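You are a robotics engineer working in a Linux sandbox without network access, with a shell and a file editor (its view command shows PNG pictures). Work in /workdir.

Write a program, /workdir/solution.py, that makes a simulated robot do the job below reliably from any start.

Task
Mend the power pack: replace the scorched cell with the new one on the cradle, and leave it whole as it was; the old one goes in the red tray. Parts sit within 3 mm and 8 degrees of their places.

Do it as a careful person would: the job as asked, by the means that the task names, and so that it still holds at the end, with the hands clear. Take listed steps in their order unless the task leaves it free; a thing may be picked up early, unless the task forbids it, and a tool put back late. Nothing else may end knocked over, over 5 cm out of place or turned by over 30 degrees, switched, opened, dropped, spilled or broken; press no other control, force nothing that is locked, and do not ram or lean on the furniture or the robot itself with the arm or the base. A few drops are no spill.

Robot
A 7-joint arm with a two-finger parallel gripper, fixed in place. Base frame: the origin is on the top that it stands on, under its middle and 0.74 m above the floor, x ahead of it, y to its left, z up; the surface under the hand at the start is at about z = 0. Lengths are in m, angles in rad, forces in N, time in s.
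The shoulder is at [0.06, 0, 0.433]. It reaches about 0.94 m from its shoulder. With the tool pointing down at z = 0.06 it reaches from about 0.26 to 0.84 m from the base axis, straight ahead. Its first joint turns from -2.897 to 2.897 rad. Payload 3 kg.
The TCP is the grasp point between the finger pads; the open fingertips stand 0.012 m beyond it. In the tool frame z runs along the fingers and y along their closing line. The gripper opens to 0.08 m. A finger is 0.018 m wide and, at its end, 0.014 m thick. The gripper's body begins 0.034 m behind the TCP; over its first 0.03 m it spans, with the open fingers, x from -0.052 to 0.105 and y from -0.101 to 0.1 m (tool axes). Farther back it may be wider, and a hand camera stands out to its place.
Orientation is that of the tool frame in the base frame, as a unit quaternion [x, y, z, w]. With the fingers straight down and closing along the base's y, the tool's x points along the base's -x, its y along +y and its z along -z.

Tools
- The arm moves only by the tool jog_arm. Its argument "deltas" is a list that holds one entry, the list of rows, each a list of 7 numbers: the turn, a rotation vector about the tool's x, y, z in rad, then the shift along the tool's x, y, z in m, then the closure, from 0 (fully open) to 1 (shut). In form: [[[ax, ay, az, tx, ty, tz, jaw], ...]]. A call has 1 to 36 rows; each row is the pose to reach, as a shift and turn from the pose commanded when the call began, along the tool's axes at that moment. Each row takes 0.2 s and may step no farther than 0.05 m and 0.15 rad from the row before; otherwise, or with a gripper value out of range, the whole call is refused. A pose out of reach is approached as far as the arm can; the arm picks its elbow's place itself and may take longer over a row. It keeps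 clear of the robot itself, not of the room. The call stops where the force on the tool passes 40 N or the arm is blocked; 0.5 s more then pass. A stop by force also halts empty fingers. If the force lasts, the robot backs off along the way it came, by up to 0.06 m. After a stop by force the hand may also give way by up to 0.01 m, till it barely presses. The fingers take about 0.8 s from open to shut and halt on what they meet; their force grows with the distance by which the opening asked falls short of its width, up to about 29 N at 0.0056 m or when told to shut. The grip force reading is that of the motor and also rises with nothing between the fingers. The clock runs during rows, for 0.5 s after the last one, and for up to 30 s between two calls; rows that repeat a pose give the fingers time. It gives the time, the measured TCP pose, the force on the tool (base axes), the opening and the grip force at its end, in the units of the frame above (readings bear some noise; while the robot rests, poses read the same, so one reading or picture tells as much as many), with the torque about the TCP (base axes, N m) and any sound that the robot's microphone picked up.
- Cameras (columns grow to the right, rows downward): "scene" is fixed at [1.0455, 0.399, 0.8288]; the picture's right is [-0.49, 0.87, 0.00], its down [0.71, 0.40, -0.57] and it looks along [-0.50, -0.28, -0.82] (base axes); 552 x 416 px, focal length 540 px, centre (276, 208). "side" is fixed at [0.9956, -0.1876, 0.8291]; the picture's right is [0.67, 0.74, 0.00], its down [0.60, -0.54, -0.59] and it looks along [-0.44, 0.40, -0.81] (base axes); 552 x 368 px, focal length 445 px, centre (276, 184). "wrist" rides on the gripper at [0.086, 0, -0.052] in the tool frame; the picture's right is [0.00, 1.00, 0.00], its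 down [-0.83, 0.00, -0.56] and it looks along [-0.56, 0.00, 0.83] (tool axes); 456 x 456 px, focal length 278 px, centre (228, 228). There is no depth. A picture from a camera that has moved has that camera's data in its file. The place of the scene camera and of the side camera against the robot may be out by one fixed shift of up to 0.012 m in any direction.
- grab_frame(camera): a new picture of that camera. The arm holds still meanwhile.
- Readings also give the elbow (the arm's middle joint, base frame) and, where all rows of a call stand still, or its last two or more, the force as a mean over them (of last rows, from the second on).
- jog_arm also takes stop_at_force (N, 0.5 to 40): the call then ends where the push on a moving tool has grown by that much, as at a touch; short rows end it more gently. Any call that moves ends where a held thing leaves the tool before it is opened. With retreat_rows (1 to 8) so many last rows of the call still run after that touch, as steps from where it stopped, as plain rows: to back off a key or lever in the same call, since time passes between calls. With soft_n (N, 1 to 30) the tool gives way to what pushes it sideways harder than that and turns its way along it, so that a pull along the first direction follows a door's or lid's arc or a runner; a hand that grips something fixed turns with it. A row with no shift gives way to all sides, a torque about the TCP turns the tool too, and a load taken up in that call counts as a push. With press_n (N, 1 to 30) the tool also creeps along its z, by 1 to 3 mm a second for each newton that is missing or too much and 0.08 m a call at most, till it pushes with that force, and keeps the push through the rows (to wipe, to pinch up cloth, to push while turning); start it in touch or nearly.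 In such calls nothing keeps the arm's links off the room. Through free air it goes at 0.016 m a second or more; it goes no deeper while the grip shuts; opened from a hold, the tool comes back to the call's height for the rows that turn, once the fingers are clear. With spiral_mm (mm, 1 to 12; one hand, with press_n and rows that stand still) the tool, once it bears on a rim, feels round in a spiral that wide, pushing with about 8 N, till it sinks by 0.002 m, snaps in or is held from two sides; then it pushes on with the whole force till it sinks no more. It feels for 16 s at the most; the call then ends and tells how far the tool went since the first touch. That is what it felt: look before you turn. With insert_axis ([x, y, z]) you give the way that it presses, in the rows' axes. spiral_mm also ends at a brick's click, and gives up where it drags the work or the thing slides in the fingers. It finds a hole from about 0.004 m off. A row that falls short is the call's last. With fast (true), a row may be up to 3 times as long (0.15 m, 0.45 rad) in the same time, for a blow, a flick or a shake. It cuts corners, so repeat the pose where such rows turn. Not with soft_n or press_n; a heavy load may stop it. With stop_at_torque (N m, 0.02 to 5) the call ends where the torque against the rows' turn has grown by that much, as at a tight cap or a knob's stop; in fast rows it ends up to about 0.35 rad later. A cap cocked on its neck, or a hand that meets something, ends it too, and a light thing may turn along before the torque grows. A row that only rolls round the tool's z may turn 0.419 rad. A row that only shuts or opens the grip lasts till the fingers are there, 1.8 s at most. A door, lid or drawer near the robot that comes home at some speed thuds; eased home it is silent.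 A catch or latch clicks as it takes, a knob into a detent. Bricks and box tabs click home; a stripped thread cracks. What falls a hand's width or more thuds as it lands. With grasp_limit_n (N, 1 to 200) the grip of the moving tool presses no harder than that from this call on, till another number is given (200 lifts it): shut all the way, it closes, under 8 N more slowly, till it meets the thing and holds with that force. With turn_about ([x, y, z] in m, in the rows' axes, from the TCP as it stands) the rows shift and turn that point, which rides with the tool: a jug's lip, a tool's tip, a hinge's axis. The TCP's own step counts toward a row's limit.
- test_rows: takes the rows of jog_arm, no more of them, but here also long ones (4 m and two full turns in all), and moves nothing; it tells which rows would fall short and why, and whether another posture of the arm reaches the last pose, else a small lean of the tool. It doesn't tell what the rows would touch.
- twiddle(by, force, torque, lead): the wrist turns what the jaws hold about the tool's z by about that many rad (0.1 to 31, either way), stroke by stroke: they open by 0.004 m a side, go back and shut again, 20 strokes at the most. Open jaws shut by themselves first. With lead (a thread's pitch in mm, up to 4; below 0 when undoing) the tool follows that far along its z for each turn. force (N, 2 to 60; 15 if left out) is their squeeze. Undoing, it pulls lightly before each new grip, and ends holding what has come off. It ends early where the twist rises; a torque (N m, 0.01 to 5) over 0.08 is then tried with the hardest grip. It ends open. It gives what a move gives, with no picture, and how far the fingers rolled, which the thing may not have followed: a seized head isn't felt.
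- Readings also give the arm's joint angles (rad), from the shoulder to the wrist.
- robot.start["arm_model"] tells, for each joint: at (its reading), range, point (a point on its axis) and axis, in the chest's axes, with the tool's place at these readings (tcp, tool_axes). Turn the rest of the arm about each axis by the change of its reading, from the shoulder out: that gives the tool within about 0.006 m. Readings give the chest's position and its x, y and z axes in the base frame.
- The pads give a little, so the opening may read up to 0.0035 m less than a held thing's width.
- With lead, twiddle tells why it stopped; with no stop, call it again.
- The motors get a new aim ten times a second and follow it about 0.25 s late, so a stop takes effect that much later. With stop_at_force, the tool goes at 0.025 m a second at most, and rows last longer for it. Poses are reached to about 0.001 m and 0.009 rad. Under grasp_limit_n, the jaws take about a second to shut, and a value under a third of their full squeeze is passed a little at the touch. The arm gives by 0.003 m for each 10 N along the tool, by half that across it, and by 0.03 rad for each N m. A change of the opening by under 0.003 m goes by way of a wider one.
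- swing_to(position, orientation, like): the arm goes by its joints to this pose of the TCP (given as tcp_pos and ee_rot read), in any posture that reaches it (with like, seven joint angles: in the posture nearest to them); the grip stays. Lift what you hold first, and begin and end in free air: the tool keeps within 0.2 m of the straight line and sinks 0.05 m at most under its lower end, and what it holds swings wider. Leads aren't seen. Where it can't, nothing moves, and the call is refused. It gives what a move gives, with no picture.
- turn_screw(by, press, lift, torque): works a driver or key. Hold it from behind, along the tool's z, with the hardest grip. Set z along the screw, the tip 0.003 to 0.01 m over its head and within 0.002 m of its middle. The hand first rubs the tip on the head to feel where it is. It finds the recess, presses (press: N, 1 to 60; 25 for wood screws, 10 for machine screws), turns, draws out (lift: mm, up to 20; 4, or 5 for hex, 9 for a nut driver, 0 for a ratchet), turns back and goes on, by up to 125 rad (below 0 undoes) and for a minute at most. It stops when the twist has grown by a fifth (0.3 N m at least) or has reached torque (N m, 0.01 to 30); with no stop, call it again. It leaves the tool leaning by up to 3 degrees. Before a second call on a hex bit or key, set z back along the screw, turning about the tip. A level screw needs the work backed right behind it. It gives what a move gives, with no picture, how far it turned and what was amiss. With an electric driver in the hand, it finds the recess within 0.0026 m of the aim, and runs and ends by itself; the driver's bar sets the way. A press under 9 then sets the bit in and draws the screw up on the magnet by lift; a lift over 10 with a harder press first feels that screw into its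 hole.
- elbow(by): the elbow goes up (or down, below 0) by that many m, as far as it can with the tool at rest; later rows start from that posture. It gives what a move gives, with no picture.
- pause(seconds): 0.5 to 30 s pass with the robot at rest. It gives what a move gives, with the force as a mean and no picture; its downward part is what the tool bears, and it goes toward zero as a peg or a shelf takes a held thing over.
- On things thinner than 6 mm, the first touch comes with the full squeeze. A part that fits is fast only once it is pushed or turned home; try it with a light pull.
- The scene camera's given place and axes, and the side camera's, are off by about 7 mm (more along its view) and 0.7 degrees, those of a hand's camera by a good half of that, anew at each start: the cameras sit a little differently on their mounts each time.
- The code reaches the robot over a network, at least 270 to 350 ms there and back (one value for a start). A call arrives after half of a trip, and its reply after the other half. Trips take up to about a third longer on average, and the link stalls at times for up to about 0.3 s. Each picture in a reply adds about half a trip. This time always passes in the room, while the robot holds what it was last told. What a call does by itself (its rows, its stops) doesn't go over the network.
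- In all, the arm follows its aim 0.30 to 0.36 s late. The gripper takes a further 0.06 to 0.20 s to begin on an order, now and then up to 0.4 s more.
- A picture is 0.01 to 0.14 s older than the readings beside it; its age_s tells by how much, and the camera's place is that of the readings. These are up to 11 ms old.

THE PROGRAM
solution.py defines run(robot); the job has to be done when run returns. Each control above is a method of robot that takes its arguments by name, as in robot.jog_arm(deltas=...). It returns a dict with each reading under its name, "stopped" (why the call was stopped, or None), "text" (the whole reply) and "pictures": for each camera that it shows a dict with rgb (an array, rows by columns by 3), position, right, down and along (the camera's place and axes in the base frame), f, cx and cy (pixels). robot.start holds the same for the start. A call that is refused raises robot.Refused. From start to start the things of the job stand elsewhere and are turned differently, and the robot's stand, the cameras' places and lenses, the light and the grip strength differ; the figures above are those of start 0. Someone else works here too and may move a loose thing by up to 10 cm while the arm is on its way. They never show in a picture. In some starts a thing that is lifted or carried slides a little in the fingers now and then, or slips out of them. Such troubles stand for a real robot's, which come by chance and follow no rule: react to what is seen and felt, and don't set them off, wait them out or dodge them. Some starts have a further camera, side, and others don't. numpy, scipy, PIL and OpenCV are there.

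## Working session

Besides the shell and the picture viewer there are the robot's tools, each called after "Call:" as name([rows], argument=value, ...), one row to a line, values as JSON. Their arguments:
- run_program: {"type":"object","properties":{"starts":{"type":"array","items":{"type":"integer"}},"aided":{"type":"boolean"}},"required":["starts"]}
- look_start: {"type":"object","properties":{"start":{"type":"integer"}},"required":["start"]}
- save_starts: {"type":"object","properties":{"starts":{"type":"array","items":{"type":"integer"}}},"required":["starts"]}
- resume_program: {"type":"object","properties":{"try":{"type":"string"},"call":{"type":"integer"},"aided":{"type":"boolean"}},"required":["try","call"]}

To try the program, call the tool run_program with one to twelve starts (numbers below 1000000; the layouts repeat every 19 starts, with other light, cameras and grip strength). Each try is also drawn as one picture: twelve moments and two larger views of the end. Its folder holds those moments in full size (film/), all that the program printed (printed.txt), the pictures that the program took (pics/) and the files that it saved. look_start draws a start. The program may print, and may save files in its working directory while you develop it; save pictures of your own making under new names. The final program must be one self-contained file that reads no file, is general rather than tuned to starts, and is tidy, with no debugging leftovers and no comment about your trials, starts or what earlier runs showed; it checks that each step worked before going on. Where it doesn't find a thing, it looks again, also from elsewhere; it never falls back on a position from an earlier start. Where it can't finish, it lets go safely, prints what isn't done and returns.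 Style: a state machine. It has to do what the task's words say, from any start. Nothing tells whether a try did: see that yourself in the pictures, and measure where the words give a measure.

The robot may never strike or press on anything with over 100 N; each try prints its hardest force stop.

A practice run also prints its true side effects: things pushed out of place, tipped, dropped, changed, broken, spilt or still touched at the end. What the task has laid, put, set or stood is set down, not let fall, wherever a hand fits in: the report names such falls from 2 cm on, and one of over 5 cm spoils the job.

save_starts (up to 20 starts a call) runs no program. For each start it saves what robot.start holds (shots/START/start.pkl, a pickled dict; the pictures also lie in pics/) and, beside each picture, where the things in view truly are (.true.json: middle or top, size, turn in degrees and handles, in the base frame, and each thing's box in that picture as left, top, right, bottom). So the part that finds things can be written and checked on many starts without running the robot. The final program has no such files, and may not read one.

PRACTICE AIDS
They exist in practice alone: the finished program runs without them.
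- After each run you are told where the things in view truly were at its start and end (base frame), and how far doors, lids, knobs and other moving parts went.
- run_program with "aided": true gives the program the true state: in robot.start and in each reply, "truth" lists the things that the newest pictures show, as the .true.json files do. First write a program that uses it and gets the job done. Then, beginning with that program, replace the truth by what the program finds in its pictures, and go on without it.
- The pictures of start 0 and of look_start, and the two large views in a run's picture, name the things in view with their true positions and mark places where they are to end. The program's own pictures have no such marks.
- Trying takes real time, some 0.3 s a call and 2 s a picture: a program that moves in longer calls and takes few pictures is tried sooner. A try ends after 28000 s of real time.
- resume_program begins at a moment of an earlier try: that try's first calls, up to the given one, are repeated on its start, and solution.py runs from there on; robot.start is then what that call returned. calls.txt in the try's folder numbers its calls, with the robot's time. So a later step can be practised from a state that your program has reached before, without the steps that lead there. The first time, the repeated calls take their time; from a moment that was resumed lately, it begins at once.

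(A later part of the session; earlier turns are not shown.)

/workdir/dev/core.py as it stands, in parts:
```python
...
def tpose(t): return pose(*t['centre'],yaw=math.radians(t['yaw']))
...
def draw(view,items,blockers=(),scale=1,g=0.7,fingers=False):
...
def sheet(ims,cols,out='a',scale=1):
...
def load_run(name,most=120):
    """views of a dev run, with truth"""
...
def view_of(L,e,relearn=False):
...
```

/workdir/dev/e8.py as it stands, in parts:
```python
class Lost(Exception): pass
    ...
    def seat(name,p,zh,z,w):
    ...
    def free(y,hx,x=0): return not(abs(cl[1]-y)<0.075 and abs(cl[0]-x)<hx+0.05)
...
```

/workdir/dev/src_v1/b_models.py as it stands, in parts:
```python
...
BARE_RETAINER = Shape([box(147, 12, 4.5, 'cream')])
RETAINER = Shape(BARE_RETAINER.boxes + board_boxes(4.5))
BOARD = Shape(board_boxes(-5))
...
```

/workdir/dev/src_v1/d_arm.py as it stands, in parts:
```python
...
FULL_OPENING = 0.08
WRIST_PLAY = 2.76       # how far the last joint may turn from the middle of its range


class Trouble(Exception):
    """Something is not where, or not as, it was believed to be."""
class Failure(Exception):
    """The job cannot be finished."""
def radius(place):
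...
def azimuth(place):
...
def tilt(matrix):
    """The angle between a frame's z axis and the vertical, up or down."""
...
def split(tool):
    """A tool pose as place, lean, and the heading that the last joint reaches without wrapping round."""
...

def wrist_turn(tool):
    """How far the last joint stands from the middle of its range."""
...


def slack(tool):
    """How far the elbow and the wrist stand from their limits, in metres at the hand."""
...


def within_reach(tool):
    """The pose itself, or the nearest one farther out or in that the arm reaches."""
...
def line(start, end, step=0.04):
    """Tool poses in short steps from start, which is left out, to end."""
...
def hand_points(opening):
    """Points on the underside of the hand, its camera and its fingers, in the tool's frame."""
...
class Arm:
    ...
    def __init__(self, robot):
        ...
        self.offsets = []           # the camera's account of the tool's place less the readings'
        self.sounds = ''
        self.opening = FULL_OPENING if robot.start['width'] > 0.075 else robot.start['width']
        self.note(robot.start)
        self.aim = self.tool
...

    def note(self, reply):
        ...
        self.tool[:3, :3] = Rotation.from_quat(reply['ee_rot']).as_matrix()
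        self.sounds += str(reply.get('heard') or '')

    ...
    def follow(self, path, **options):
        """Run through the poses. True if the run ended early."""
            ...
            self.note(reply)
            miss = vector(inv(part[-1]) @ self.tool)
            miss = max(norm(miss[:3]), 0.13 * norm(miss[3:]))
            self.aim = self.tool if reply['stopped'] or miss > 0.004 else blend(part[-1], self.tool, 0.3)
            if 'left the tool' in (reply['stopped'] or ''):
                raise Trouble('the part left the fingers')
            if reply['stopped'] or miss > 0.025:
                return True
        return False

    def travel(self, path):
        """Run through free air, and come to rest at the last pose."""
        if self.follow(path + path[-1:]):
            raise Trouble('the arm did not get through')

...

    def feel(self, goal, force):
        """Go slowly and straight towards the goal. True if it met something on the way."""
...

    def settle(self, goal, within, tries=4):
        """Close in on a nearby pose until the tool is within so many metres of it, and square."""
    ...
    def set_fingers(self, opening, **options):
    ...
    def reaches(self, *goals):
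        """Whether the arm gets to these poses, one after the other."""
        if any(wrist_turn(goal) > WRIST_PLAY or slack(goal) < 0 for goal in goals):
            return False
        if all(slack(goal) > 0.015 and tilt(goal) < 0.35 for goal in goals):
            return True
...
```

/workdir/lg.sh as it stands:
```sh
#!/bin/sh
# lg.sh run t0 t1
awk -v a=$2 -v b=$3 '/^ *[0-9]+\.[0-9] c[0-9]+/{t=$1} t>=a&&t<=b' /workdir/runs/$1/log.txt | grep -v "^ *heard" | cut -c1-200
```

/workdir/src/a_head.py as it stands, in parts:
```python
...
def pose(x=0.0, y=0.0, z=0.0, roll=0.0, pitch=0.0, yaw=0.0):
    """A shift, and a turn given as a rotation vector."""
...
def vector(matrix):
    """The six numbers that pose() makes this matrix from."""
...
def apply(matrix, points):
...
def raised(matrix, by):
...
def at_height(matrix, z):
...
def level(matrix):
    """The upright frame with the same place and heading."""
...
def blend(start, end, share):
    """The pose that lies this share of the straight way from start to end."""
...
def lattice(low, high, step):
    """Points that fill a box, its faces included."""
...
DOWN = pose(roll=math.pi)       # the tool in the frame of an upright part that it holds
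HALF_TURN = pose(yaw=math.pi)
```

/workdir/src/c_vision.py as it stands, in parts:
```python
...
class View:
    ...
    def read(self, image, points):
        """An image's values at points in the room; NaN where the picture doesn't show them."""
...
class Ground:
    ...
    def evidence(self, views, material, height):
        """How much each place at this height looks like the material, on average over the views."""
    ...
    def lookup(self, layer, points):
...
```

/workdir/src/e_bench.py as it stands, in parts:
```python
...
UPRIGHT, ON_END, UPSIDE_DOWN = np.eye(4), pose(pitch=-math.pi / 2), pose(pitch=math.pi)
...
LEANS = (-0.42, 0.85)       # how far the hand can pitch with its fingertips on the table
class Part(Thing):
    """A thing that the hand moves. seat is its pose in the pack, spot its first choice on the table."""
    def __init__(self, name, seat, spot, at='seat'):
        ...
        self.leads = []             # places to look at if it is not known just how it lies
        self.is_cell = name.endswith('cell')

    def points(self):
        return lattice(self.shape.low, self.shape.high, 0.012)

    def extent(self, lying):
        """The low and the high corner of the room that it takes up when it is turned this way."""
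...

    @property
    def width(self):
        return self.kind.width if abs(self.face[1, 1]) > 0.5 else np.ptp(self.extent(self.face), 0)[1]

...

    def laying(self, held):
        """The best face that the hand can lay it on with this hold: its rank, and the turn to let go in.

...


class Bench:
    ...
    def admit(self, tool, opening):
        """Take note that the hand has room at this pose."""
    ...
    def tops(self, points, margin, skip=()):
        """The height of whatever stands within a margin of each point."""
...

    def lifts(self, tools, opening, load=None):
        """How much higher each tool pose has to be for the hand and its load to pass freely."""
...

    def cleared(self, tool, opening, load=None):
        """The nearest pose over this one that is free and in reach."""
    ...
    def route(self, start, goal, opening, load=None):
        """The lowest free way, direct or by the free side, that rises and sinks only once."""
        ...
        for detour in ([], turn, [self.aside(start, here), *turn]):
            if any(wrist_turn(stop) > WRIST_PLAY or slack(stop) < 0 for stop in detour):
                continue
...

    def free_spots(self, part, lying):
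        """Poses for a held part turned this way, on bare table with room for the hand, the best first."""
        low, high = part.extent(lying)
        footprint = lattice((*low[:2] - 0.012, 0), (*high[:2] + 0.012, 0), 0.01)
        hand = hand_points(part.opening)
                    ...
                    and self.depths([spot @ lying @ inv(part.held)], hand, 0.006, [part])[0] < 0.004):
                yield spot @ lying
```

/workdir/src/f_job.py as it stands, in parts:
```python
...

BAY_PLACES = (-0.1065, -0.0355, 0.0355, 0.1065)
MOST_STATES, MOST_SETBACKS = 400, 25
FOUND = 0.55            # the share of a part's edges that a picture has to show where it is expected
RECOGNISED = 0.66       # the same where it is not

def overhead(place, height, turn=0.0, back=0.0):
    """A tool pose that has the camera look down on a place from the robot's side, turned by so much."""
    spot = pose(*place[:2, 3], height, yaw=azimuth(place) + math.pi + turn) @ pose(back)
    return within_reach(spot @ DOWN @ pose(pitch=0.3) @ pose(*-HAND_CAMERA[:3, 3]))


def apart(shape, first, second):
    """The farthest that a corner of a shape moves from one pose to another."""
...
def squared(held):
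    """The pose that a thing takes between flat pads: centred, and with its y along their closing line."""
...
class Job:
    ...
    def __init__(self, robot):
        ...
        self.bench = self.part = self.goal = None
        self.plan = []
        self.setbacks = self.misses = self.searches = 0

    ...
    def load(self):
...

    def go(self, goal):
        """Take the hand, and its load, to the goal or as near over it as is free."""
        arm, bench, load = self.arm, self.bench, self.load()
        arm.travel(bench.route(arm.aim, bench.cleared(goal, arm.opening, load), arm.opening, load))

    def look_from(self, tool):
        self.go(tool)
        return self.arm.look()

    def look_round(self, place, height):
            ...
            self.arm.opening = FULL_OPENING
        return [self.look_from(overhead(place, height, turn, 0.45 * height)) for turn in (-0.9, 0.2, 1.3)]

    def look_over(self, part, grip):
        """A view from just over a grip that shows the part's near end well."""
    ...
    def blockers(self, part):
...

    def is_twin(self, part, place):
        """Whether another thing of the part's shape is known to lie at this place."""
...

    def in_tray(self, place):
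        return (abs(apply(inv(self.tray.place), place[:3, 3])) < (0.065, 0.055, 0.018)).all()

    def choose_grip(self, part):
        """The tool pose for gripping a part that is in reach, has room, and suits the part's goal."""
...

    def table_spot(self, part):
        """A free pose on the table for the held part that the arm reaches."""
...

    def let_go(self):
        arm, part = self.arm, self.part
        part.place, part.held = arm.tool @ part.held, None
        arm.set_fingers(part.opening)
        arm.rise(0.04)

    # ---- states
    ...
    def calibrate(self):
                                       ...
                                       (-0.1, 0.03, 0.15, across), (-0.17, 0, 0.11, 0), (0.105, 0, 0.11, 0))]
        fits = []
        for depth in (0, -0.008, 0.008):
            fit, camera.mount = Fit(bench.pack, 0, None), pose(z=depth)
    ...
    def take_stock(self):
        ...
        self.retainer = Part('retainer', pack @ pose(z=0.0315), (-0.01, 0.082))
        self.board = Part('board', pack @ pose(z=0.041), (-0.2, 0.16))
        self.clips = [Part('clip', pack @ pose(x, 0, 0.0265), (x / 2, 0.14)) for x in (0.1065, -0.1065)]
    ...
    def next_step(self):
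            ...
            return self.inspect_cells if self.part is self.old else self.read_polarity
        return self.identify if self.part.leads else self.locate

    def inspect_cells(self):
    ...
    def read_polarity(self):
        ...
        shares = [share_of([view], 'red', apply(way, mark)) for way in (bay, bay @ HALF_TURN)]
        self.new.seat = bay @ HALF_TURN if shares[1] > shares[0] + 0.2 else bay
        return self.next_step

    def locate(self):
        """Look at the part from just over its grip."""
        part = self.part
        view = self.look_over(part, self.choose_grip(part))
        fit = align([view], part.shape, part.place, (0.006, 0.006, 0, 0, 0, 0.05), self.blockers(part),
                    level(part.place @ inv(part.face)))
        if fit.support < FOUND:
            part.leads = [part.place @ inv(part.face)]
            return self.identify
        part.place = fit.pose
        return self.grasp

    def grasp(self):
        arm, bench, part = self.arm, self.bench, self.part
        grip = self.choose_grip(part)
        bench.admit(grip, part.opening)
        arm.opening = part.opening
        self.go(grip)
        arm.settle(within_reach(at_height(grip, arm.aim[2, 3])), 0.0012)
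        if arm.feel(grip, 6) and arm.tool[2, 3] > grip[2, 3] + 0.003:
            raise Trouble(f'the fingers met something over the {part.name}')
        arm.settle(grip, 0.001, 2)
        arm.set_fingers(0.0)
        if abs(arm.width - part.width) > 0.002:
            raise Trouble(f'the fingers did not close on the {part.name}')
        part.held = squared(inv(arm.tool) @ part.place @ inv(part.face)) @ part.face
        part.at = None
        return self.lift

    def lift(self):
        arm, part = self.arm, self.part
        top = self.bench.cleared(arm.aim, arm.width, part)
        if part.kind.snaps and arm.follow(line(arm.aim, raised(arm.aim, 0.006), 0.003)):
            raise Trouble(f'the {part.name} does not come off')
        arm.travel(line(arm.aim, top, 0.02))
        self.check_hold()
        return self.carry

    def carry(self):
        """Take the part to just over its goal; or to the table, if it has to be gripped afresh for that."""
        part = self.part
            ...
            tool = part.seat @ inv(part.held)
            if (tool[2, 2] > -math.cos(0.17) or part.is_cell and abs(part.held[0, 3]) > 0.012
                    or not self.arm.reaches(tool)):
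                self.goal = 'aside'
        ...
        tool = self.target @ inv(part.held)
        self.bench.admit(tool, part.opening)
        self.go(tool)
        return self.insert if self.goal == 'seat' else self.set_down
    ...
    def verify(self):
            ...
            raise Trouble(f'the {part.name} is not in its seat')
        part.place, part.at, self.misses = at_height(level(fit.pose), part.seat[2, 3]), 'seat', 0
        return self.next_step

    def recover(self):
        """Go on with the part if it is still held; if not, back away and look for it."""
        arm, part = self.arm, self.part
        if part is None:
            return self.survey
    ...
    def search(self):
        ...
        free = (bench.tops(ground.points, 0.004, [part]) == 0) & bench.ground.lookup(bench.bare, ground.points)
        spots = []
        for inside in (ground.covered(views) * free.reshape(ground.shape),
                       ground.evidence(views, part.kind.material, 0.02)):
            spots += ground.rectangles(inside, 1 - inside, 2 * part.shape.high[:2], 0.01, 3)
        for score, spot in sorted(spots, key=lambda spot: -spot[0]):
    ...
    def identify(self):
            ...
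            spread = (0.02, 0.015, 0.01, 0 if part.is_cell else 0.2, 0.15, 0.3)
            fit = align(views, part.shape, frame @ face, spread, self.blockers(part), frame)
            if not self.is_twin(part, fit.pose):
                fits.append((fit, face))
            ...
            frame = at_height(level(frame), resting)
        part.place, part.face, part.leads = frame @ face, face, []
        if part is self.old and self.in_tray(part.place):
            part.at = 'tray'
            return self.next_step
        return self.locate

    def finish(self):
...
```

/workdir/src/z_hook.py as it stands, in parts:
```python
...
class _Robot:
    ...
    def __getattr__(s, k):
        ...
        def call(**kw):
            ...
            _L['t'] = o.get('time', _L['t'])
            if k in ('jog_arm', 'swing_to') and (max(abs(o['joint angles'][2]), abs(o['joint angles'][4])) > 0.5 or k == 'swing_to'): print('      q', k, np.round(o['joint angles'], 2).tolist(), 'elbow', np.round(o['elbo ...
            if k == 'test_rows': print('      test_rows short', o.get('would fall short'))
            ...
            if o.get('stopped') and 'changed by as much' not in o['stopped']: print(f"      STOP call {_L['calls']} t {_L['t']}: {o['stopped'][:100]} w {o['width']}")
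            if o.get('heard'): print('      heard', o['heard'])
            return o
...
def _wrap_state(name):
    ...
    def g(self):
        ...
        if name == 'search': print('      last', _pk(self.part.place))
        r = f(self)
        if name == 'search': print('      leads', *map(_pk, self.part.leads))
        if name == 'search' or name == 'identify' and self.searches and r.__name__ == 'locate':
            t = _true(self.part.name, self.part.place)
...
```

Call:
run_program(starts=[12], aided=true)

```text
start 12: the program ran to its end; ended at 157 s after 52 calls; force stops 0; side effects: none; picture: runs/021_start12/film.png
truly, at the start (base frame, m): cell middle [0.461, 0.341, 0.009], turned -66.0 degrees; battery cover middle [0.47, 0.166, 0.032], turned -135.0 degrees; scrap top [0.679, 0.375, 0.004], turned -135.0 degrees; leaflet middle [0.628, -0.046, 0.133], turned -136.0 degrees; tape measure middle [0.467, -0.368, 0.033], turned -160.0 degrees; cradle middle [0.262, -0.021, 0.008], turned -135.0 degrees
truly, at the end (base frame, m): cell middle [0.461, 0.341, 0.009], turned -66.0 degrees; battery cover middle [0.47, 0.166, 0.032], turned -135.0 degrees; scrap top [0.679, 0.375, 0.004], turned -135.0 degrees; cradle middle [0.262, -0.021, 0.008], turned -135.0 degrees; leaflet middle [0.628, -0.046, 0.133], turned -136.0 degrees; tape measure middle [0.467, -0.368, 0.033], turned -160.0 degrees
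.03, 2.87, -0.33, -0.02, 0.25] [0.22, -0.05, 0.71] miss 0 0.0 slack 0.052 
az-0.2 r0.24 out0 turn-0.785 t 92 [0.01, 0.51, -0.28, 3.03, -0.35, -0.41, 0.29] [0.29, -0.02, 0.67] miss 2 0.0 slack -0.001 
az-0.2 r0.24 out0 turn-2.7 t 96 [-0.04, 0.5, -0.21, 3.03, -0.26, -0.39, 2.07] [0.28, -0.03, 0.67] miss 2 0.06 slack -0.001 
az-0.2 r0.24 out0 turn-0.785 t 100 [0.21, 0.56, -0.52, 3.0, -0.67, -0.44, 0.58] [0.29, 0.01, 0.66] miss 1 0.01 slack -0.001 
az-0.2 r0.24 out0 turn0.45 t 103 [0.22, 0.57, -0.53, 2.99, -0.69, -0.44, -0.64] [0.29, 0.01, 0.66] miss 0 0.0 slack -0.001 
   back t 106 [-0.25, 0.3, -0.03, 2.87, -0.32, -0.02, 0.24] [0.23, -0.05, 0.71] miss 2 0.0 slack 0.052 
az-0.2 r0.22 out-0.3 turn-0.785 t 108 [-0.4, 0.27, 0.1, 3.0, -0.27, 0.18, 0.18] [0.21, -0.06, 0.71] miss 2 0.01 slack 0.013 
az-0.2 r0.22 out-0.3 turn-2.7 t 112 [0.06, 0.28, -0.12, 2.99, 0.42, 0.18, 1.63] [0.23, -0.0, 0.71] miss 1 0.01 slack 0.013 
az-0.2 r0.22 out-0.3 turn-0.785 t 116 [-0.34, 0.28, 0.06, 2.99, -0.23, 0.18, 0.16] [0.22, -0.05, 0.71] miss 1 0.0 slack 0.013 
az-0.2 r0.22 out-0.3 turn0.45 t 120 [-0.64, 0.3, 0.24, 2.96, -0.63, 0.22, -0.8] [0.21, -0.09, 0.71] miss 1 0.0 slack 0.013 
   back t 123 [-0.24, 0.28, -0.02, 2.88, -0.25, -0.02, 0.18] [0.22, -0.04, 0.71] miss 1 0.0 slack 0.052 
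az-0.2 r0.19 out-0.3 turn-0.785 t 125 [-0.2, 0.5, -0.06, 3.0, -0.24, -0.05, 0.18] [0.28, -0.04, 0.67] miss 1 0.0 slack 0.012 
az-0.2 r0.19 out-0.3 turn-2.7 t 129 [-0.16, 0.51, 0.15, 2.96, 0.65, -0.03, 1.44] [0.28, -0.03, 0.67] miss 1 0.0 slack 0.012 
az-0.2 r0.19 out-0.3 turn-0.785 t 133 [-0.21, 0.49, -0.05, 3.0, -0.2, -0.04, 0.14] [0.28, -0.05, 0.67] miss 0 0.01 slack 0.012 
az-0.2 r0.19 out-0.3 turn0.45 t 136 [-0.28, 0.51, -0.15, 2.94, -0.87, -0.01, -0.59] [0.27, -0.07, 0.67] miss 1 0.0 slack 0.012 
   back t 140 [-0.27, 0.29, 0.0, 2.88, -0.27, -0.02, 0.2] [0.22, -0.05, 0.71] miss 1 0.01 slack 0.052 
az-0.2 r0.17 out-0.5 turn-0.785 t 142 [-0.31, 0.48, 0.04, 2.94, -0.24, 0.22, 0.17] [0.27, -0.07, 0.68] miss 2 0.01 slack 0.031 
az-0.2 r0.17 out-0.5 turn-2.7 t 146 [0.07, 0.49, -0.09, 2.92, 0.53, 0.26, 1.55] [0.28, 0.01, 0.67] miss 1 0.0 slack 0.031 
az-0.2 r0.17 out-0.5 turn-0.785 t 150 [-0.32, 0.48, 0.03, 2.94, -0.24, 0.23, 0.16] [0.27, -0.07, 0.68] miss 1 0.0 slack 0.031 
az-0.2 r0.17 out-0.5 turn0.45 t 153 [-0.57, 0.5, 0.14, 2.91, -0.67, 0.28, -0.77] [0.26, -0.11, 0.67] miss 1 0.0 slack 0.031 
   back t 157 [-0.24, 0.29, -0.02, 2.88, -0.24, -0.02, 0.18] [0.22, -0.04, 0.71] miss 1 0.0 slack 0.052
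```

```bash
cd /workdir && head -32 runs/021_start12/printed.txt
```

```text
home t 4 [0.21, 0.09, 0.66, 2.72, -0.18, 0.35, 0.13] [0.14, 0.07, 0.74] miss 2 0.0 slack 0.101 
az0.9 r0.26 out0 turn-0.785 t 6 [1.44, 0.64, -0.69, 2.88, -1.01, -0.47, 0.91] [0.14, 0.23, 0.65] miss 0 0.0 slack 0.014 
az0.9 r0.26 out0 turn-2.7 t 10 [0.93, 0.48, -0.04, 2.99, -0.04, -0.33, 1.96] [0.19, 0.17, 0.68] miss 1 0.0 slack 0.014 
az0.9 r0.26 out0 turn-0.785 t 15 [1.24, 0.54, -0.48, 2.94, -0.71, -0.37, 0.6] [0.17, 0.2, 0.67] miss 1 0.0 slack 0.014 
az0.9 r0.26 out0 turn0.45 t 18 [1.47, 0.65, -0.72, 2.87, -1.07, -0.47, -0.26] [0.14, 0.24, 0.65] miss 1 0.0 slack 0.014 
   back t 21 [0.71, 0.3, 0.02, 2.83, -0.69, 0.01, 0.52] [0.19, 0.11, 0.71] miss 1 0.0 slack 0.052 
az0.9 r0.24 out0 turn-0.785 t 23 [1.29, 0.54, -0.5, 3.0, -0.64, -0.42, 0.55] [0.16, 0.2, 0.67] miss 2 0.0 slack -0.001 
az0.9 r0.24 out0 turn-2.7 t 27 [1.03, 0.5, -0.17, 3.03, -0.21, -0.39, 2.09] [0.19, 0.19, 0.67] miss 2 0.0 slack -0.001 
az0.9 r0.24 out0 turn-0.785 t 31 [1.3, 0.56, -0.51, 2.99, -0.66, -0.44, 0.57] [0.16, 0.21, 0.66] miss 1 0.0 slack -0.001 
az0.9 r0.24 out0 turn0.45 t 33 [1.32, 0.57, -0.53, 2.99, -0.7, -0.45, 0.49] [0.16, 0.21, 0.66] miss 1 1.13 slack -0.001 
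   back t 34 [0.69, 0.3, 0.03, 2.82, -0.78, 0.02, 0.59] [0.19, 0.11, 0.71] miss 1 0.0 slack 0.052 
az0.9 r0.22 out-0.3 turn-0.785 t 36 [0.48, 0.3, 0.22, 2.96, -0.63, 0.21, 0.44] [0.2, 0.1, 0.71] miss 2 0.01 slack 0.013 
az0.9 r0.22 out-0.3 turn-2.7 t 40 [0.95, 0.27, -0.02, 3.0, 0.07, 0.17, 1.82] [0.15, 0.14, 0.72] miss 1 0.05 slack 0.013 
az0.9 r0.22 out-0.3 turn-0.785 t 44 [0.56, 0.29, 0.18, 2.97, -0.51, 0.21, 0.42] [0.19, 0.1, 0.71] miss 0 0.07 slack 0.013 
az0.9 r0.22 out-0.3 turn0.45 t 45 [0.56, 0.29, 0.18, 2.97, -0.51, 0.21, 0.42] [0.19, 0.1, 0.71] miss 0 1.3 slack 0.013 
   back t 47 [0.69, 0.3, 0.04, 2.84, -0.63, 0.01, 0.46] [0.19, 0.11, 0.71] miss 2 0.01 slack 0.052 
az0.9 r0.19 out-0.3 turn-0.785 t 49 [0.8, 0.42, -0.09, 2.94, -0.67, -0.0, 0.48] [0.21, 0.14, 0.69] miss 41 0.08 slack 0.012 
az0.9 r0.19 out-0.3 turn-2.7 t 52 [0.9, 0.47, 0.01, 3.0, 0.01, -0.04, 1.4] [0.19, 0.17, 0.68] miss 10 0.51 slack 0.012 
az0.9 r0.19 out-0.3 turn-0.785 t 55 [0.9, 0.49, -0.09, 2.99, -0.35, -0.05, 0.82] [0.21, 0.17, 0.67] miss 4 0.56 slack 0.012 
az0.9 r0.19 out-0.3 turn0.45 t 56 [0.9, 0.49, -0.09, 2.99, -0.35, -0.05, 0.82] [0.21, 0.17, 0.67] miss 4 1.8 slack 0.012 
   back t 58 [0.74, 0.31, 0.01, 2.83, -0.66, 0.01, 0.51] [0.19, 0.12, 0.71] miss 2 0.01 slack 0.052 
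az0.9 r0.17 out-0.5 turn-0.785 t 60 [0.59, 0.39, 0.13, 2.9, -0.58, 0.2, 0.42] [0.22, 0.12, 0.69] miss 60 0.17 slack 0.031 
az0.9 r0.17 out-0.5 turn-2.7 t 63 [0.86, 0.43, 0.01, 2.94, -0.09, 0.21, 1.36] [0.19, 0.16, 0.69] miss 20 0.61 slack 0.031 
az0.9 r0.17 out-0.5 turn-0.785 t 65 [0.74, 0.46, 0.05, 2.94, -0.33, 0.23, 0.9] [0.22, 0.15, 0.68] miss 10 0.67 slack 0.031 
az0.9 r0.17 out-0.5 turn0.45 t 66 [0.74, 0.46, 0.05, 2.94, -0.33, 0.23, 0.9] [0.22, 0.15, 0.68] miss 10 1.91 slack 0.031 
   back t 69 [0.71, 0.3, 0.04, 2.83, -0.63, 0.01, 0.47] [0.19, 0.12, 0.71] miss 2 0.01 slack 0.052 
home t 72 [-0.41, -0.23, 0.22, 2.7, 0.08, 0.67, -0.06] [0.07, 0.01, 0.76] miss 2 0.0 slack 0.109 
az-0.2 r0.26 out0 turn-0.785 t 75 [-0.06, 0.48, -0.2, 2.99, -0.29, -0.33, 0.24] [0.27, -0.03, 0.67] miss 1 0.0 slack 0.014 
az-0.2 r0.26 out0 turn-2.7 t 79 [-0.38, 0.49, 0.26, 2.98, 0.39, -0.34, 1.6] [0.27, -0.06, 0.68] miss 1 0.0 slack 0.014 
az-0.2 r0.26 out0 turn-0.785 t 84 [-0.08, 0.48, -0.17, 2.99, -0.25, -0.32, 0.21] [0.27, -0.03, 0.68] miss 1 0.0 slack 0.014 
az-0.2 r0.26 out0 turn0.45 t 87 [0.17, 0.55, -0.51, 2.94, -0.76, -0.38, -0.6] [0.29, -0.0, 0.67] miss 1 0.0 slack 0.014 
   back t 90 [-0.26, 0.29, -0.03, 2.87, -0.33, -0.02, 0.25] [0.22, -0.05, 0.71] miss 0 0.0 slack 0.052 
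```

```bash
cd /workdir/dev && cat > track.py <<'E'
from core import *
import sys
L=pickle.load(open(f'/workdir/runs/{sys.argv[1]}/log.pkl','rb')); last={}
for e in L['log']:
    for t in e['truth'] or []:
        if sys.argv[2] in t['name'] and 'centre' in t:
            v=vector(inv(L['pack'])@pose(*L['offset'])@tpose(t)); c=v[:3]*1000
            if all(norm(c-o)>2.5 for o in last.get(t['name'],[])): print(e['n'],e['call'],e['state'],e['part'],t['name'],c.round(0),round(math.degrees(v[5])),t['tilt'],t['foot_top_z'])
            last.setdefault(t['name'],[]).append(c)
E
python3 track.py 019_start15 retainer; python3 track.py 019_start18 cover;python3 track.py 019_start18 clip; python3 track.py 019_start3 cell | tail -4; cd ..; ./lg.sh 019_start15 175 222;  ./lg.sh 019_start17 297 320
```

```text
13 34 locate clip cell retainer [-0. -0. 33.] 0 0 [0.027, 0.039]
20 65 lift retainer cell retainer [ 0.  0. 46.] 0 0 [0.039, 0.053]
21 67 set_down retainer cell retainer [-11. -80.  25.] 0 1 [0.017, 0.032]
22 72 inspect_cells scorched cell cell retainer [-11. -71.   6.] 0 0 [0.0, 0.013]
1 3 survey None battery cover [-0.  0. 32.] 0 0 [0.015, 0.049]
11 27 lift cover battery cover [-0.  0. 69.] 0 0 [0.052, 0.086]
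12 29 set_down cover battery cover [ -19. -201.   37.] 0 0 [0.02, 0.054]
13 34 locate clip battery cover [ -21. -200.   17.] 0 0 [0.0, 0.034]
68 228 search clip battery cover [ -22. -206.   17.] 0 0 [0.0, 0.034]
79 274 lift cover battery cover [ -22. -208.   37.] -1 0 [0.02, 0.054]
8 17 calibrate None clipboard [-460.  290.    9.] 3 0 [0.0, 0.018]
13 34 locate clip steel clip [-106.    0.   27.] 0 0 [0.015, 0.038]
14 41 lift clip steel clip [-106.   -1.   53.] 0 0 [0.042, 0.064]
15 43 set_down clip steel clip [ -50. -130.   32.] 0 1 [0.02, 0.043]
16 48 locate clip steel clip [106.   0.  27.] 0 0 [0.015, 0.038]
17 55 lift clip steel clip [ -49. -129.   11.] 0 0 [0.0, 0.023]
17 55 lift clip steel clip [106.   1.  54.] 0 0 [0.043, 0.066]
18 57 set_down clip steel clip [   0. -122.   31.] 1 1 [0.019, 0.042]
19 62 locate retainer steel clip [   0. -121.   11.] 1 0 [0.0, 0.023]
47 168 search clip steel clip [  32. -144.   11.] 0 0 [0.0, 0.023]
75 247 lift clip steel clip [  32. -144.   45.] 0 0 [0.033, 0.056]
25 85 lift scorched cell scorched cell [-34.  -0.  49.] 0 0 [0.039, 0.058]
26 87 set_down scorched cell scorched cell [-288.    2.   35.] -13 1 [0.025, 0.044]
27 92 identify scorched cell scorched cell [-288.   -1.   13.] -13 15 [0.002, 0.025]
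33 104 identify new cell cell [ 203. -278.    9.] 155 120 [-0.003, 0.022]
 175.8 c92 read_polarity new cell seat
 180.5 c94 identify new cell seat
      fit#33 0.93 moved[5.7 2.0 1.0 0.0 12.0 28.9] (184.6 -151.0 10.4 | -11 8 1861) true-est[0.3 -0.0 -1.5 yaw -0.6 tilt 0]
      fit#33 0.74 moved[-3.6 -2.1 0.6 -0.0 15.4 22.2] (185.0 -153.0 10.0 | 10 13 -1287) true-est[-2.4 0.1 -1.1 yaw 179.8 tilt 0]
 193.4 c100 locate new cell seat
      fit#34 0.96 moved[-0.4 -0.0 0.0 0.0 0.0 -3.6] (184.7 -151.4 9.4 | 0 0 1858) true-est[0.7 -0.0 -0.5 yaw -0.4 tilt 0]
 198.1 c102 grasp new cell seat
      held -0.1 -0.0 -7.2 0.5 0.7 -0.0 w 0.0172
 206.8 c105 lift new cell seat
      fit#35 0.90 moved[-0.4 0.1 0.1 0.0 1.0 -0.9] (186.6 -151.5 31.1 | -105 -137 1854) true-est[-0.0 -0.1 -1.1 yaw -0.4 tilt 3]
 208.3 c107 carry new cell seat
 214.1 c108 insert new cell seat
      fit#36 0.85 moved[0.9 -0.0 0.7 0.0 0.4 -0.3] (-33.8 0.3 48.6 | -1 0 -1) true-est[-0.4 -0.7 -1.6 yaw 0.2 tilt 12]
      touch 8 at 0.1 0.5 5.4 from goal
 221.5 c113 verify new cell seat
      fit#37 0.87 moved[1.0 0.5 1.7 0.0 -5.4 -0.6] (-34.5 0.5 25.7 | 0 -5 -1) true-est[-1.8 -0.2 -1.8 yaw 0.1 tilt 12]
 297.5 c152 carry new cell seat
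 306.4 c154 insert new cell seat
      fit#48 0.91 moved[0.7 0.1 0.5 -0.0 -7.0 -1.6] (-33.9 1.3 48.1 | 0 -6 4) true-est[0.5 -0.3 -1.8 yaw -0.1 tilt 12]
      touch 8 at -0.3 0.4 5.2 from goal
 316.2 c161 verify new cell seat
      fit#49 0.82 moved[0.9 -0.4 0.9 0.0 -5.3 1.0] (-34.6 -0.4 24.9 | 0 -5 1) true-est[-0.2 0.1 -1.6 yaw 0.0 tilt 7]
 318.5 c163 locate retainer seat
      fit#50 0.82 moved[0.1 0.9 0.0 0.0 0.0 3.0] (-10.4 -79.4 4.5 | 0 0 3) true-est[-0.3 -0.1 0.8 yaw -0.1 tilt 0]
```

```bash
cd /workdir && ./lg.sh 019_start15 118 146; sed -n '66,74p' runs/019_start15/calls.txt; ls runs/019_start15/pics | sed -n '20,28p'; cd dev; python3 - <<'E'
from core import *
L=load_run('019_start15')
sheet([draw(view_of(L,e),[]) for e in L['log'][19:22]],3)
E
```

```text
 122.5 c63 lift retainer aside
      fit#20 0.71 moved[0.1 0.0 2.0 1.2 6.6 0.6] (0.4 0.2 46.6 | -1 7 1) true-est[0.0 0.1 -0.7 yaw 0.0 tilt 0]
 123.8 c65 carry retainer aside
 127.5 c66 set_down retainer aside
      fit#21 0.75 moved[0.7 -0.0 -0.7 1.1 -5.2 -0.2] (-9.5 -80.2 24.4 | 1 -7 -0) true-est[-1.2 -0.1 0.4 yaw 0.1 tilt 1]
      touch 3 at -0.7 0.2 13.7 from goal
 133.3 c70 inspect_cells scorched cell tray
 139.5 c74 locate scorched cell tray
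      fit#24 0.86 moved[-0.8 -0.3 0.0 0.0 0.0 -0.3] (-36.3 -0.3 24.0 | 0 0 -0) true-est[0.7 -0.1 -0.1 yaw 0.1 tilt 0]
 142.8 c76 grasp scorched cell tray
      held 0.0 -0.0 -7.8 0.0 -0.8 -0.0 w 0.0171
66 127.5 s jog_arm
67 127.9 s grab_frame
68 130.2 s jog_arm
69 132.0 s jog_arm
70 133.3 s jog_arm
71 136.1 s jog_arm
72 136.5 s grab_frame
73 139.5 s jog_arm
74 139.8 s grab_frame
019_wrist.png
021_wrist.json
021_wrist.png
024_wrist.json
024_wrist.png
027_wrist.json
027_wrist.png
034_wrist.json
034_wrist.png
```

View /workdir/pics/a.png

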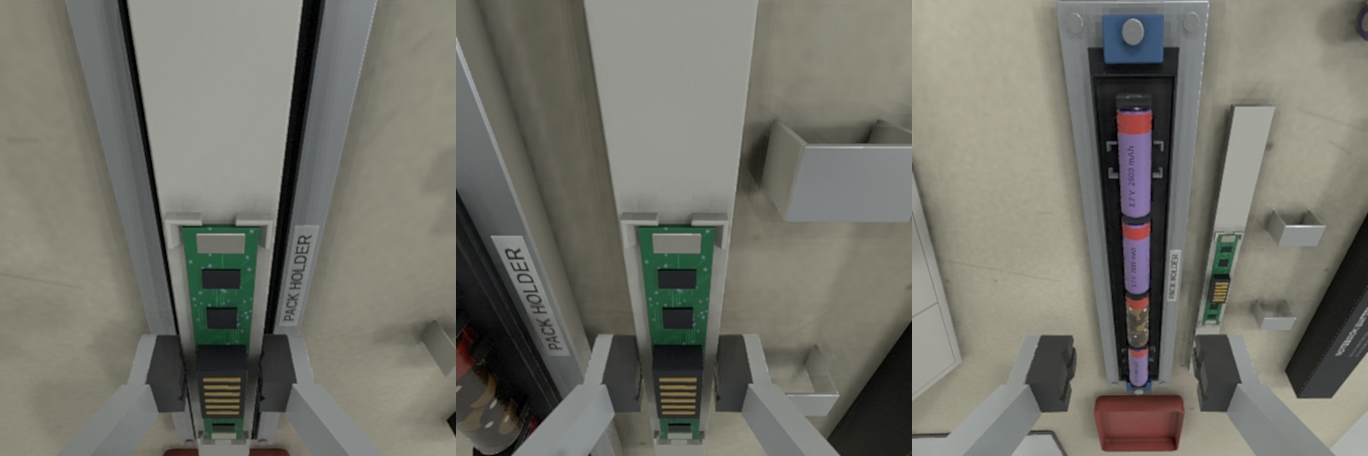

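```bash
cd /workdir && python3 - <<'E'
def sub(f,a,b):
    s=open(f).read(); assert s.count(a)==1,(f,a,s.count(a)); open(f,'w').write(s.replace(a,b))
def cut(f,a,b,new):
    s=open(f).read(); i=s.index(a); j=s.index(b,i); open(f,'w').write(s[:i]+new+s[j:])
a='src/d_arm.py'
sub(a,"WRIST_PLAY = 2.76       # how far the last joint may turn from the middle of its range\n","")
cut(a,'def wrist_turn','def slack','''def wrist_allows(tool):
    """Whether the hand may be turned so. Near the base, a wide turn would roll the forearm over."""
    turn = split(tool)[5] - azimuth(tool) - 1.25 * math.pi
    return -2.76 < turn < np.interp(radius(tool), (0.3, 0.5), (0.6, 2.76))


''')
sub(a,"        self.sounds += ","        self.rolled_over = abs(reply['joint angles'][4]) > 1.8\n        self.sounds += ")
sub(a,'''    def feel(self''','''    def unroll(self, over):
        """Swing back into the starting posture, high over a free place."""
        self.rise(0.36 - self.aim[2, 3])
        goal = pose(*over[:2], 0.36, yaw=azimuth(pose(*over)) + math.pi) @ DOWN
        self.follow(line(self.aim, goal))
        self.note(self.robot.swing_to(position=goal[:3, 3].tolist(), like=self.robot.start['joint angles'],
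                                      orientation=Rotation.from_matrix(goal[:3, :3]).as_quat().tolist()))
        self.aim = self.tool

    def feel(self''')
sub(a,"if any(wrist_turn(goal) > WRIST_PLAY or slack(goal) < 0 for goal in goals):","if not all(wrist_allows(goal) and slack(goal) > 0 for goal in goals):")
sub(a,"if all(slack(goal) > 0.015 and tilt(goal) < 0.35 for goal in goals):","if all(slack(goal) > 0.015 and radius(goal) > 0.33 and tilt(goal) < 0.35 for goal in goals):")
sub(a,"        self.sounds = ''\n","        self.sounds = ''\n        self.stopped = None         # why the last run was stopped, if it was\n")
sub(a,'''            miss = vector(inv(part[-1]) @ self.tool)
            miss = max(norm(miss[:3]), 0.13 * norm(miss[3:]))
            self.aim = self.tool if reply['stopped'] or miss > 0.004 else blend(part[-1], self.tool, 0.3)
            if 'left the tool' in (reply['stopped'] or ''):
                raise Trouble('the part left the fingers')
            if reply['stopped'] or miss > 0.025:
''','''            self.stopped, miss = reply['stopped'], vector(inv(part[-1]) @ self.tool)
            miss = max(norm(miss[:3]), 0.13 * norm(miss[3:]))
            self.aim = self.tool if self.stopped or miss > 0.004 else blend(part[-1], self.tool, 0.3)
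            if 'left the tool' in (self.stopped or ''):
                raise Trouble('the part left the fingers')
            if self.stopped or miss > 0.025:
''')
sub(a,'''    def travel(self, path):
        """Run through free air, and come to rest at the last pose."""
        if self.follow(path + path[-1:]):
''','''    def travel(self, path, roughly=False):
        """Run through free air, and come to rest at the last pose, or roughly: as near as the arm gets."""
        if self.follow(path + path[-1:]) and (self.stopped or not roughly):
''')
b='src/e_bench.py'
sub(b,"if any(wrist_turn(stop) > WRIST_PLAY or slack(stop) < 0 for stop in detour):","if not all(wrist_allows(stop) and slack(stop) > 0 for stop in detour):")
cut(b,"    @property\n    def width","    def laying",'''    def span(self, face):
        """What the fingers read when they hold it across the y of this face."""
        return self.kind.width if abs(face[1, 1]) > 0.5 else np.ptp(self.extent(face), 0)[1] - 0.0004

    @property
    def width(self):
        return self.span(self.face)

''')
sub(b,"        self.is_cell = name.endswith('cell')\n","        self.is_cell = name.endswith('cell')\n        self.opening = self.width + 0.018\n")
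sub(b,'''    def free_spots''','''    def is_free(self, part, place, margin):
        """Whether the table is bare under a part at this place, and for a margin round it."""
        frame = at_height(level(place @ inv(part.face)), 0)
        outline = apply(inv(frame) @ place, part.shape.corners)[:, :2]
        points = apply(frame, lattice((*outline.min(0) - margin, 0), (*outline.max(0) + margin, 0), 0.01))
        return self.ground.lookup(self.bare, points).mean() > 0.97 and not self.tops(points, 0, [part]).any()

    def free_spots''')
cut(b,"        low, high = part.extent(lying)\n        footprint","                yield","""        hand = hand_points(part.width + 0.018)
        for x, y, _ in sorted(lattice((-0.24, 0.06, 0), (0.16, 0.3, 0), 0.01),
                              key=lambda point: norm(point[:2] - part.spot)):
            spot = self.pack @ pose(x, self.side * y, -part.extent(lying)[0][2]) @ lying
            if self.is_free(part, spot, 0.012) and self.depths([spot @ inv(part.held)], hand, 0.006, [part]) < 0.004:
""")
sub(b,"yield spot @ lying","yield spot")

j='src/f_job.py'
sub(j,'''    def go(self, goal):
        """Take the hand, and its load, to the goal or as near over it as is free."""
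        arm, bench, load = self.arm, self.bench, self.load()
        arm.travel(bench.route(arm.aim, bench.cleared(goal, arm.opening, load), arm.opening, load))

    def look_from(self, tool):
        self.go(tool)
''','''    def go(self, goal, roughly=False):
        """Take the hand, and its load, to the goal or as near over it as is free."""
        arm, bench, load = self.arm, self.bench, self.load()
        if arm.rolled_over:
            arm.unroll(apply(bench.pack, (0, bench.side * 0.2, 0)))
        arm.travel(bench.route(arm.aim, bench.cleared(goal, arm.opening, load), arm.opening, load), roughly)

    def look_from(self, tool):
        self.go(tool, roughly=True)
''')
sub(j,"for turn in (-0.9, 0.2, 1.3)]","for turn in (0.8, -0.3, -1.4)]")
cut(j,"    def is_twin","    def in_tray",'''    def twins(self, part):
        """Where the other things of the part's shape lie."""
        others = [other.place for other, _ in self.plan if other is not part and other.place is not None
                  and (other.kind is part.kind or other.is_cell and part.is_cell)]
        if part.is_cell:
            bays = [self.bench.pack @ pose(x, 0, 0.024) for x in BAY_PLACES]
            others += [bay for bay in bays if norm((bay - part.seat)[:3, 3]) > 0.01]
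        return others

    def in_twin(self, part, points):
        """Which points lie in another thing of the part's shape."""
        inside = np.zeros(len(points), bool)
        for twin in self.twins(part):
            inside |= (abs(apply(inv(twin), points)) < part.shape.high + 0.004).all(1)
        return inside

''')
cut(j,"    def choose_grip","    def table_spot",'''    def grips(self, part):
        """The ways to grip a part, from the most natural to the most awkward."""
        faces = [part.face, pose(yaw=math.pi / 2) @ part.face] if part in self.clips else [part.face]
        flipped = (part.seat[:3, 0] @ self.bench.pack[:3, 0]) < 0
        for face, turn, pitch in itertools.product(faces, (0, math.pi), (0, -0.15, 0.15, -0.3, 0.3, 0.5, *LEANS)):
            frame, (low, high) = part.place @ inv(face), part.extent(face)
            rise = part.kind.rise + 0.003 * abs(pitch) if face[2, 2] > 0.5 else max(low[2] + 0.016, high[2] - 0.011)
            lean = pose(yaw=turn) @ DOWN @ pose(pitch=pitch)
            cost = (3 * abs(pitch) + 8 * part.laying(inv(lean) @ face)[0] + 0.2 * (bool(turn) != flipped)
                    + 4 * (face is not part.face and face[2, 2] > 0.5))
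            for shift, roll, room in itertools.product(
                    np.array([0, -1, 1, -2, 2]) * min(high[0] / 4, 0.012),
                    (0, -0.15, 0.15) if part.is_cell else (0,), (0.018, 0.008)):
                yield Grip(cost + 25 * abs(shift) + 2 * abs(roll) + (room < 0.01), face, part.span(face) + room,
                           frame @ pose(shift, 0, rise, roll=roll) @ lean)

    def choose_grip(self, part):
        """The best grip that has room and is in reach; None if other things leave no room for one."""
        bench, grips = self.bench, []
        for opening, group in itertools.groupby(sorted(self.grips(part), key=lambda grip: grip.opening),
                                                lambda grip: grip.opening):
            group = list(group)
            tools, hand = [grip.tool for grip in group], hand_points(opening)
            doubts = np.maximum(bench.depths(tools, hand, 0, bench.things), 0) * (part.at != 'seat')
            depths = bench.depths(tools, hand, 0.002, [part, self.bays]) * (part.at != 'seat')
            for grip, doubt, depth in zip(group, doubts, depths):
                failures = sum(norm(grip.tool - failed) < 0.004 for failed in self.failed_grips)
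                if depth < doubt + 0.001:
                    grips.append(grip._replace(cost=grip.cost + 100 * min(doubt, 0.05) + 2 * failures))
        for grip in sorted(grips, key=lambda grip: grip.cost):
            if self.arm.reaches(raised(grip.tool, 0.025), grip.tool):
                return grip
        return None

''')
sub(j,"\n\ndef overhead","\nGrip = namedtuple('Grip', 'cost face opening tool')\n\n\ndef overhead")
sub(j,"        self.plan = []\n","        self.plan, self.failed_grips = [], []\n")
sub(j,'''    def let_go(self):''','''    def check_board(self, views):
        """See whether the board still rides in its pocket on the retainer."""
        board, retainer = self.board, self.retainer
        pocket = retainer.place @ POCKET
        if board.place is None:
            fit = align(views, BOARD, pocket, (0.004, 0.003, 0.001, 0, 0, 0.04))
            if fit.support < FOUND or apart(BOARD, fit.pose, pocket) > 0.003:
                board.place, board.at, board.leads = pocket, None, [pocket] * (retainer.face is UPRIGHT)
        retainer.shape = RETAINER if board.place is None else BARE_RETAINER

    def let_go(self):''')
sub(j,"        arm.set_fingers(part.opening)\n        arm.rise(0.04)","        arm.set_fingers(part.width + 0.018)\n        arm.rise(0.04)")
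sub(j,"BAY_PLACES = (-0.1065, -0.0355, 0.0355, 0.1065)\n","BAY_PLACES = (-0.1065, -0.0355, 0.0355, 0.1065)\nPOCKET = pose(z=0.0095)     # the board's place on the retainer\n")
sub(j,"self.board = Part('board', pack @ pose(z=0.041), (-0.2, 0.16))","self.board = Part('board', self.retainer.seat @ POCKET, (-0.2, 0.16))")
sub(j,"        self.new.seat = bay @ HALF_TURN if shares[1] > shares[0] + 0.2 else bay\n","        self.new.seat = (bay @ HALF_TURN if shares[1] > shares[0] + 0.2 else bay) @ pose(0.0008)\n")
cut(j,"    def locate","    def lift",'''    def locate(self):
        """Look at the part from just over its grip."""
        part, grip = self.part, self.choose_grip(self.part)
        if grip is None:
            return self.nudge
        view = self.look_over(part, grip.tool)
        fit = align([view], part.shape, part.place, (0.006, 0.006, 0, 0, 0, 0.05), self.blockers(part),
                    level(part.place @ inv(part.face)))
        if fit.support < FOUND:
            return self.search
        part.place = fit.pose
        return self.grasp

    def nudge(self):
        """Draw the part into the open, with the shut fingertips on its top."""
        arm, bench, part = self.arm, self.bench, self.part
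        frame, top = level(part.place @ inv(part.face)), apply(part.place, part.shape.corners)[:, 2].max()
        touches = [at_height(frame, top + 0.012) @ pose(yaw=turn * math.pi / 2) @ DOWN for turn in range(4)]
        touches = [touch for touch in touches if arm.reaches(touch)]
        hand, body = hand_points(part.width + 0.018), apply(part.place, part.points())
        for shift in sorted(lattice((-0.08, -0.08, 0), (0.08, 0.08, 0), 0.01), key=norm)[1:] if touches else ():
            grip = pose(*shift) @ at_height(frame, 0.016) @ DOWN
            way = (body + share * shift for share in np.linspace(0.2, 1, 5))
            if (slack(grip) > 0.02 and bench.depths([grip], hand, 0.008, [part]) < 0
                    and not any(bench.tops(points, -0.001, [part]).max() > top / 3 for points in way)):
                break
        else:
            raise Failure(f'the fingers can neither get round the {part.name} nor move it')
        touch = touches[bench.depths(touches, hand_points(0), 0.002, [part]).argmin()]
        arm.opening = 0.0
        self.go(touch)
        arm.feel(raised(touch, -0.008), 2)
        arm.follow(line(arm.aim, pose(*shift) @ arm.aim, 0.004), press_n=3)
        part.place = pose(*shift) @ part.place
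        raise Trouble(f'the {part.name} lay too close to something')

    def grasp(self):
        arm, bench, part = self.arm, self.bench, self.part
        choice = self.choose_grip(part)
        if choice is None:
            return self.nudge
        _, part.face, arm.opening, grip = choice
        self.failed_grips.append(grip)
        bench.admit(grip, arm.opening)
        self.go(grip)
        arm.settle(within_reach(at_height(grip, arm.aim[2, 3])), 0.0012)
        if arm.feel(grip, 6) and arm.tool[2, 3] > grip[2, 3] + 0.003:
            raise Trouble(f'the fingers met something over the {part.name}')
        arm.settle(grip, 0.001, 2)
        arm.set_fingers(0.0)
        if abs(arm.width - part.width) > 0.002:
            raise Trouble(f'the fingers did not close on the {part.name}')
        part.held = squared(inv(arm.tool) @ part.place @ inv(part.face)) @ part.face
        part.at, self.failed_grips = None, []
        return self.lift

''')
sub(j,"            if (tool[2, 2] > -math.cos(0.17) or part.is_cell and abs(part.held[0, 3]) > 0.012\n                    or not self.arm.reaches(tool)):",
"            if (tool[2, 2] > -math.cos(0.17) or abs(part.held[1, 1]) < 0.9\n                    or part.is_cell and abs(part.held[0, 3]) > 0.012 or not self.arm.reaches(tool)):")
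sub(j,"        self.bench.admit(tool, part.opening)\n","        self.bench.admit(tool, part.width + 0.018)\n")
sub(j,'''        part.place, part.at, self.misses = at_height(level(fit.pose), part.seat[2, 3]), 'seat', 0
''','''        part.place, part.at, self.misses = at_height(level(fit.pose), part.seat[2, 3]), 'seat', 0
        if part is self.board:
            part.place = None
        if part in (self.board, self.retainer):
            self.board.seat = self.retainer.place @ POCKET
            self.check_board([view])
''')
sub(j,'''            part.place, part.held = arm.tool @ part.held, None
        if arm.width > 0.004:''','''            part.place, part.held = arm.tool @ part.held, None
        elif part.place is not None and not part.leads:
            part.leads = [part.place @ inv(part.face)]
        if arm.width > 0.004:''')
sub(j,'''                       ground.evidence(views, part.kind.material, 0.02)):
''','''                       ground.evidence(views, part.kind.material, 0.02) * unknown.reshape(ground.shape)):
''')
sub(j,'''        spots = []
        for inside in''','''        unknown, spots = ~self.in_twin(part, ground.points + (0, 0, 0.02)), []
        for inside in''')
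sub(j,"            if not self.is_twin(part, fit.pose):","            if not self.in_twin(part, fit.pose[None, :3, 3])[0]:")
sub(j,'''        fits = []
        for face, turn in itertools.product(part.kind.faces, np.radians(turns)):''','''        shape, fits = BARE_RETAINER if part is self.retainer else part.shape, []
        for face, turn in itertools.product(part.kind.faces, np.radians(turns)):''')
sub(j,"            fit = align(views, part.shape, frame @ face, spread, self.blockers(part), frame)","            fit = align(views, shape, frame @ face, spread, self.blockers(part), frame)")
sub(j,'''        part.place, part.face, part.leads = frame @ face, face, []
        if part is self.old and self.in_tray(part.place):
            part.at = 'tray'
            return self.next_step
        return self.locate
''','''        part.place, part.face, part.leads, self.searches = frame @ face, face, [], 0
        if part is self.retainer:
            self.check_board(views)
        if part is self.old and self.in_tray(part.place):
            part.at = 'tray'
        return self.next_step
''')
sub(j,"        return self.identify if self.part.leads else self.locate\n","        return self.identify if self.part.leads else self.locate\n")
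sub(j,"board.place, board.at, board.leads = pocket, None, [pocket] * (retainer.face is UPRIGHT)","board.place, board.at, board.leads = pocket, None, [pocket]")
sub(b,"        self.opening = self.width + 0.018\n","")

f='/workdir/src/z_hook.py'; s=open(f).read()
s=s.replace("if name == 'search' or name == 'identify' and self.searches and r.__name__ == 'locate':","if name == 'identify' and sr and r.__name__ == 'next_step':").replace("        r = f(self)\n","        sr = self.searches; r = f(self)\n")
s=s.replace("abs(o['joint angles'][4])) > 0.5","abs(o['joint angles'][4])) > 1.1")
s=s.replace("            if o.get('heard')","            if k == 'jog_arm' and 'short' in o['text']: print('      SHORT', _pk(_L['job'].arm.aim), o['tcp_pos'], np.round(o['joint angles'], 2).tolist(), o['text'][:250].replace('\\n', ' '))\n            if o.get('heard')")
open(f,'w').write(s)
E
grep -n "part.opening" src/*; ./mk.sh dev
```

```text
1483 solution.py
```

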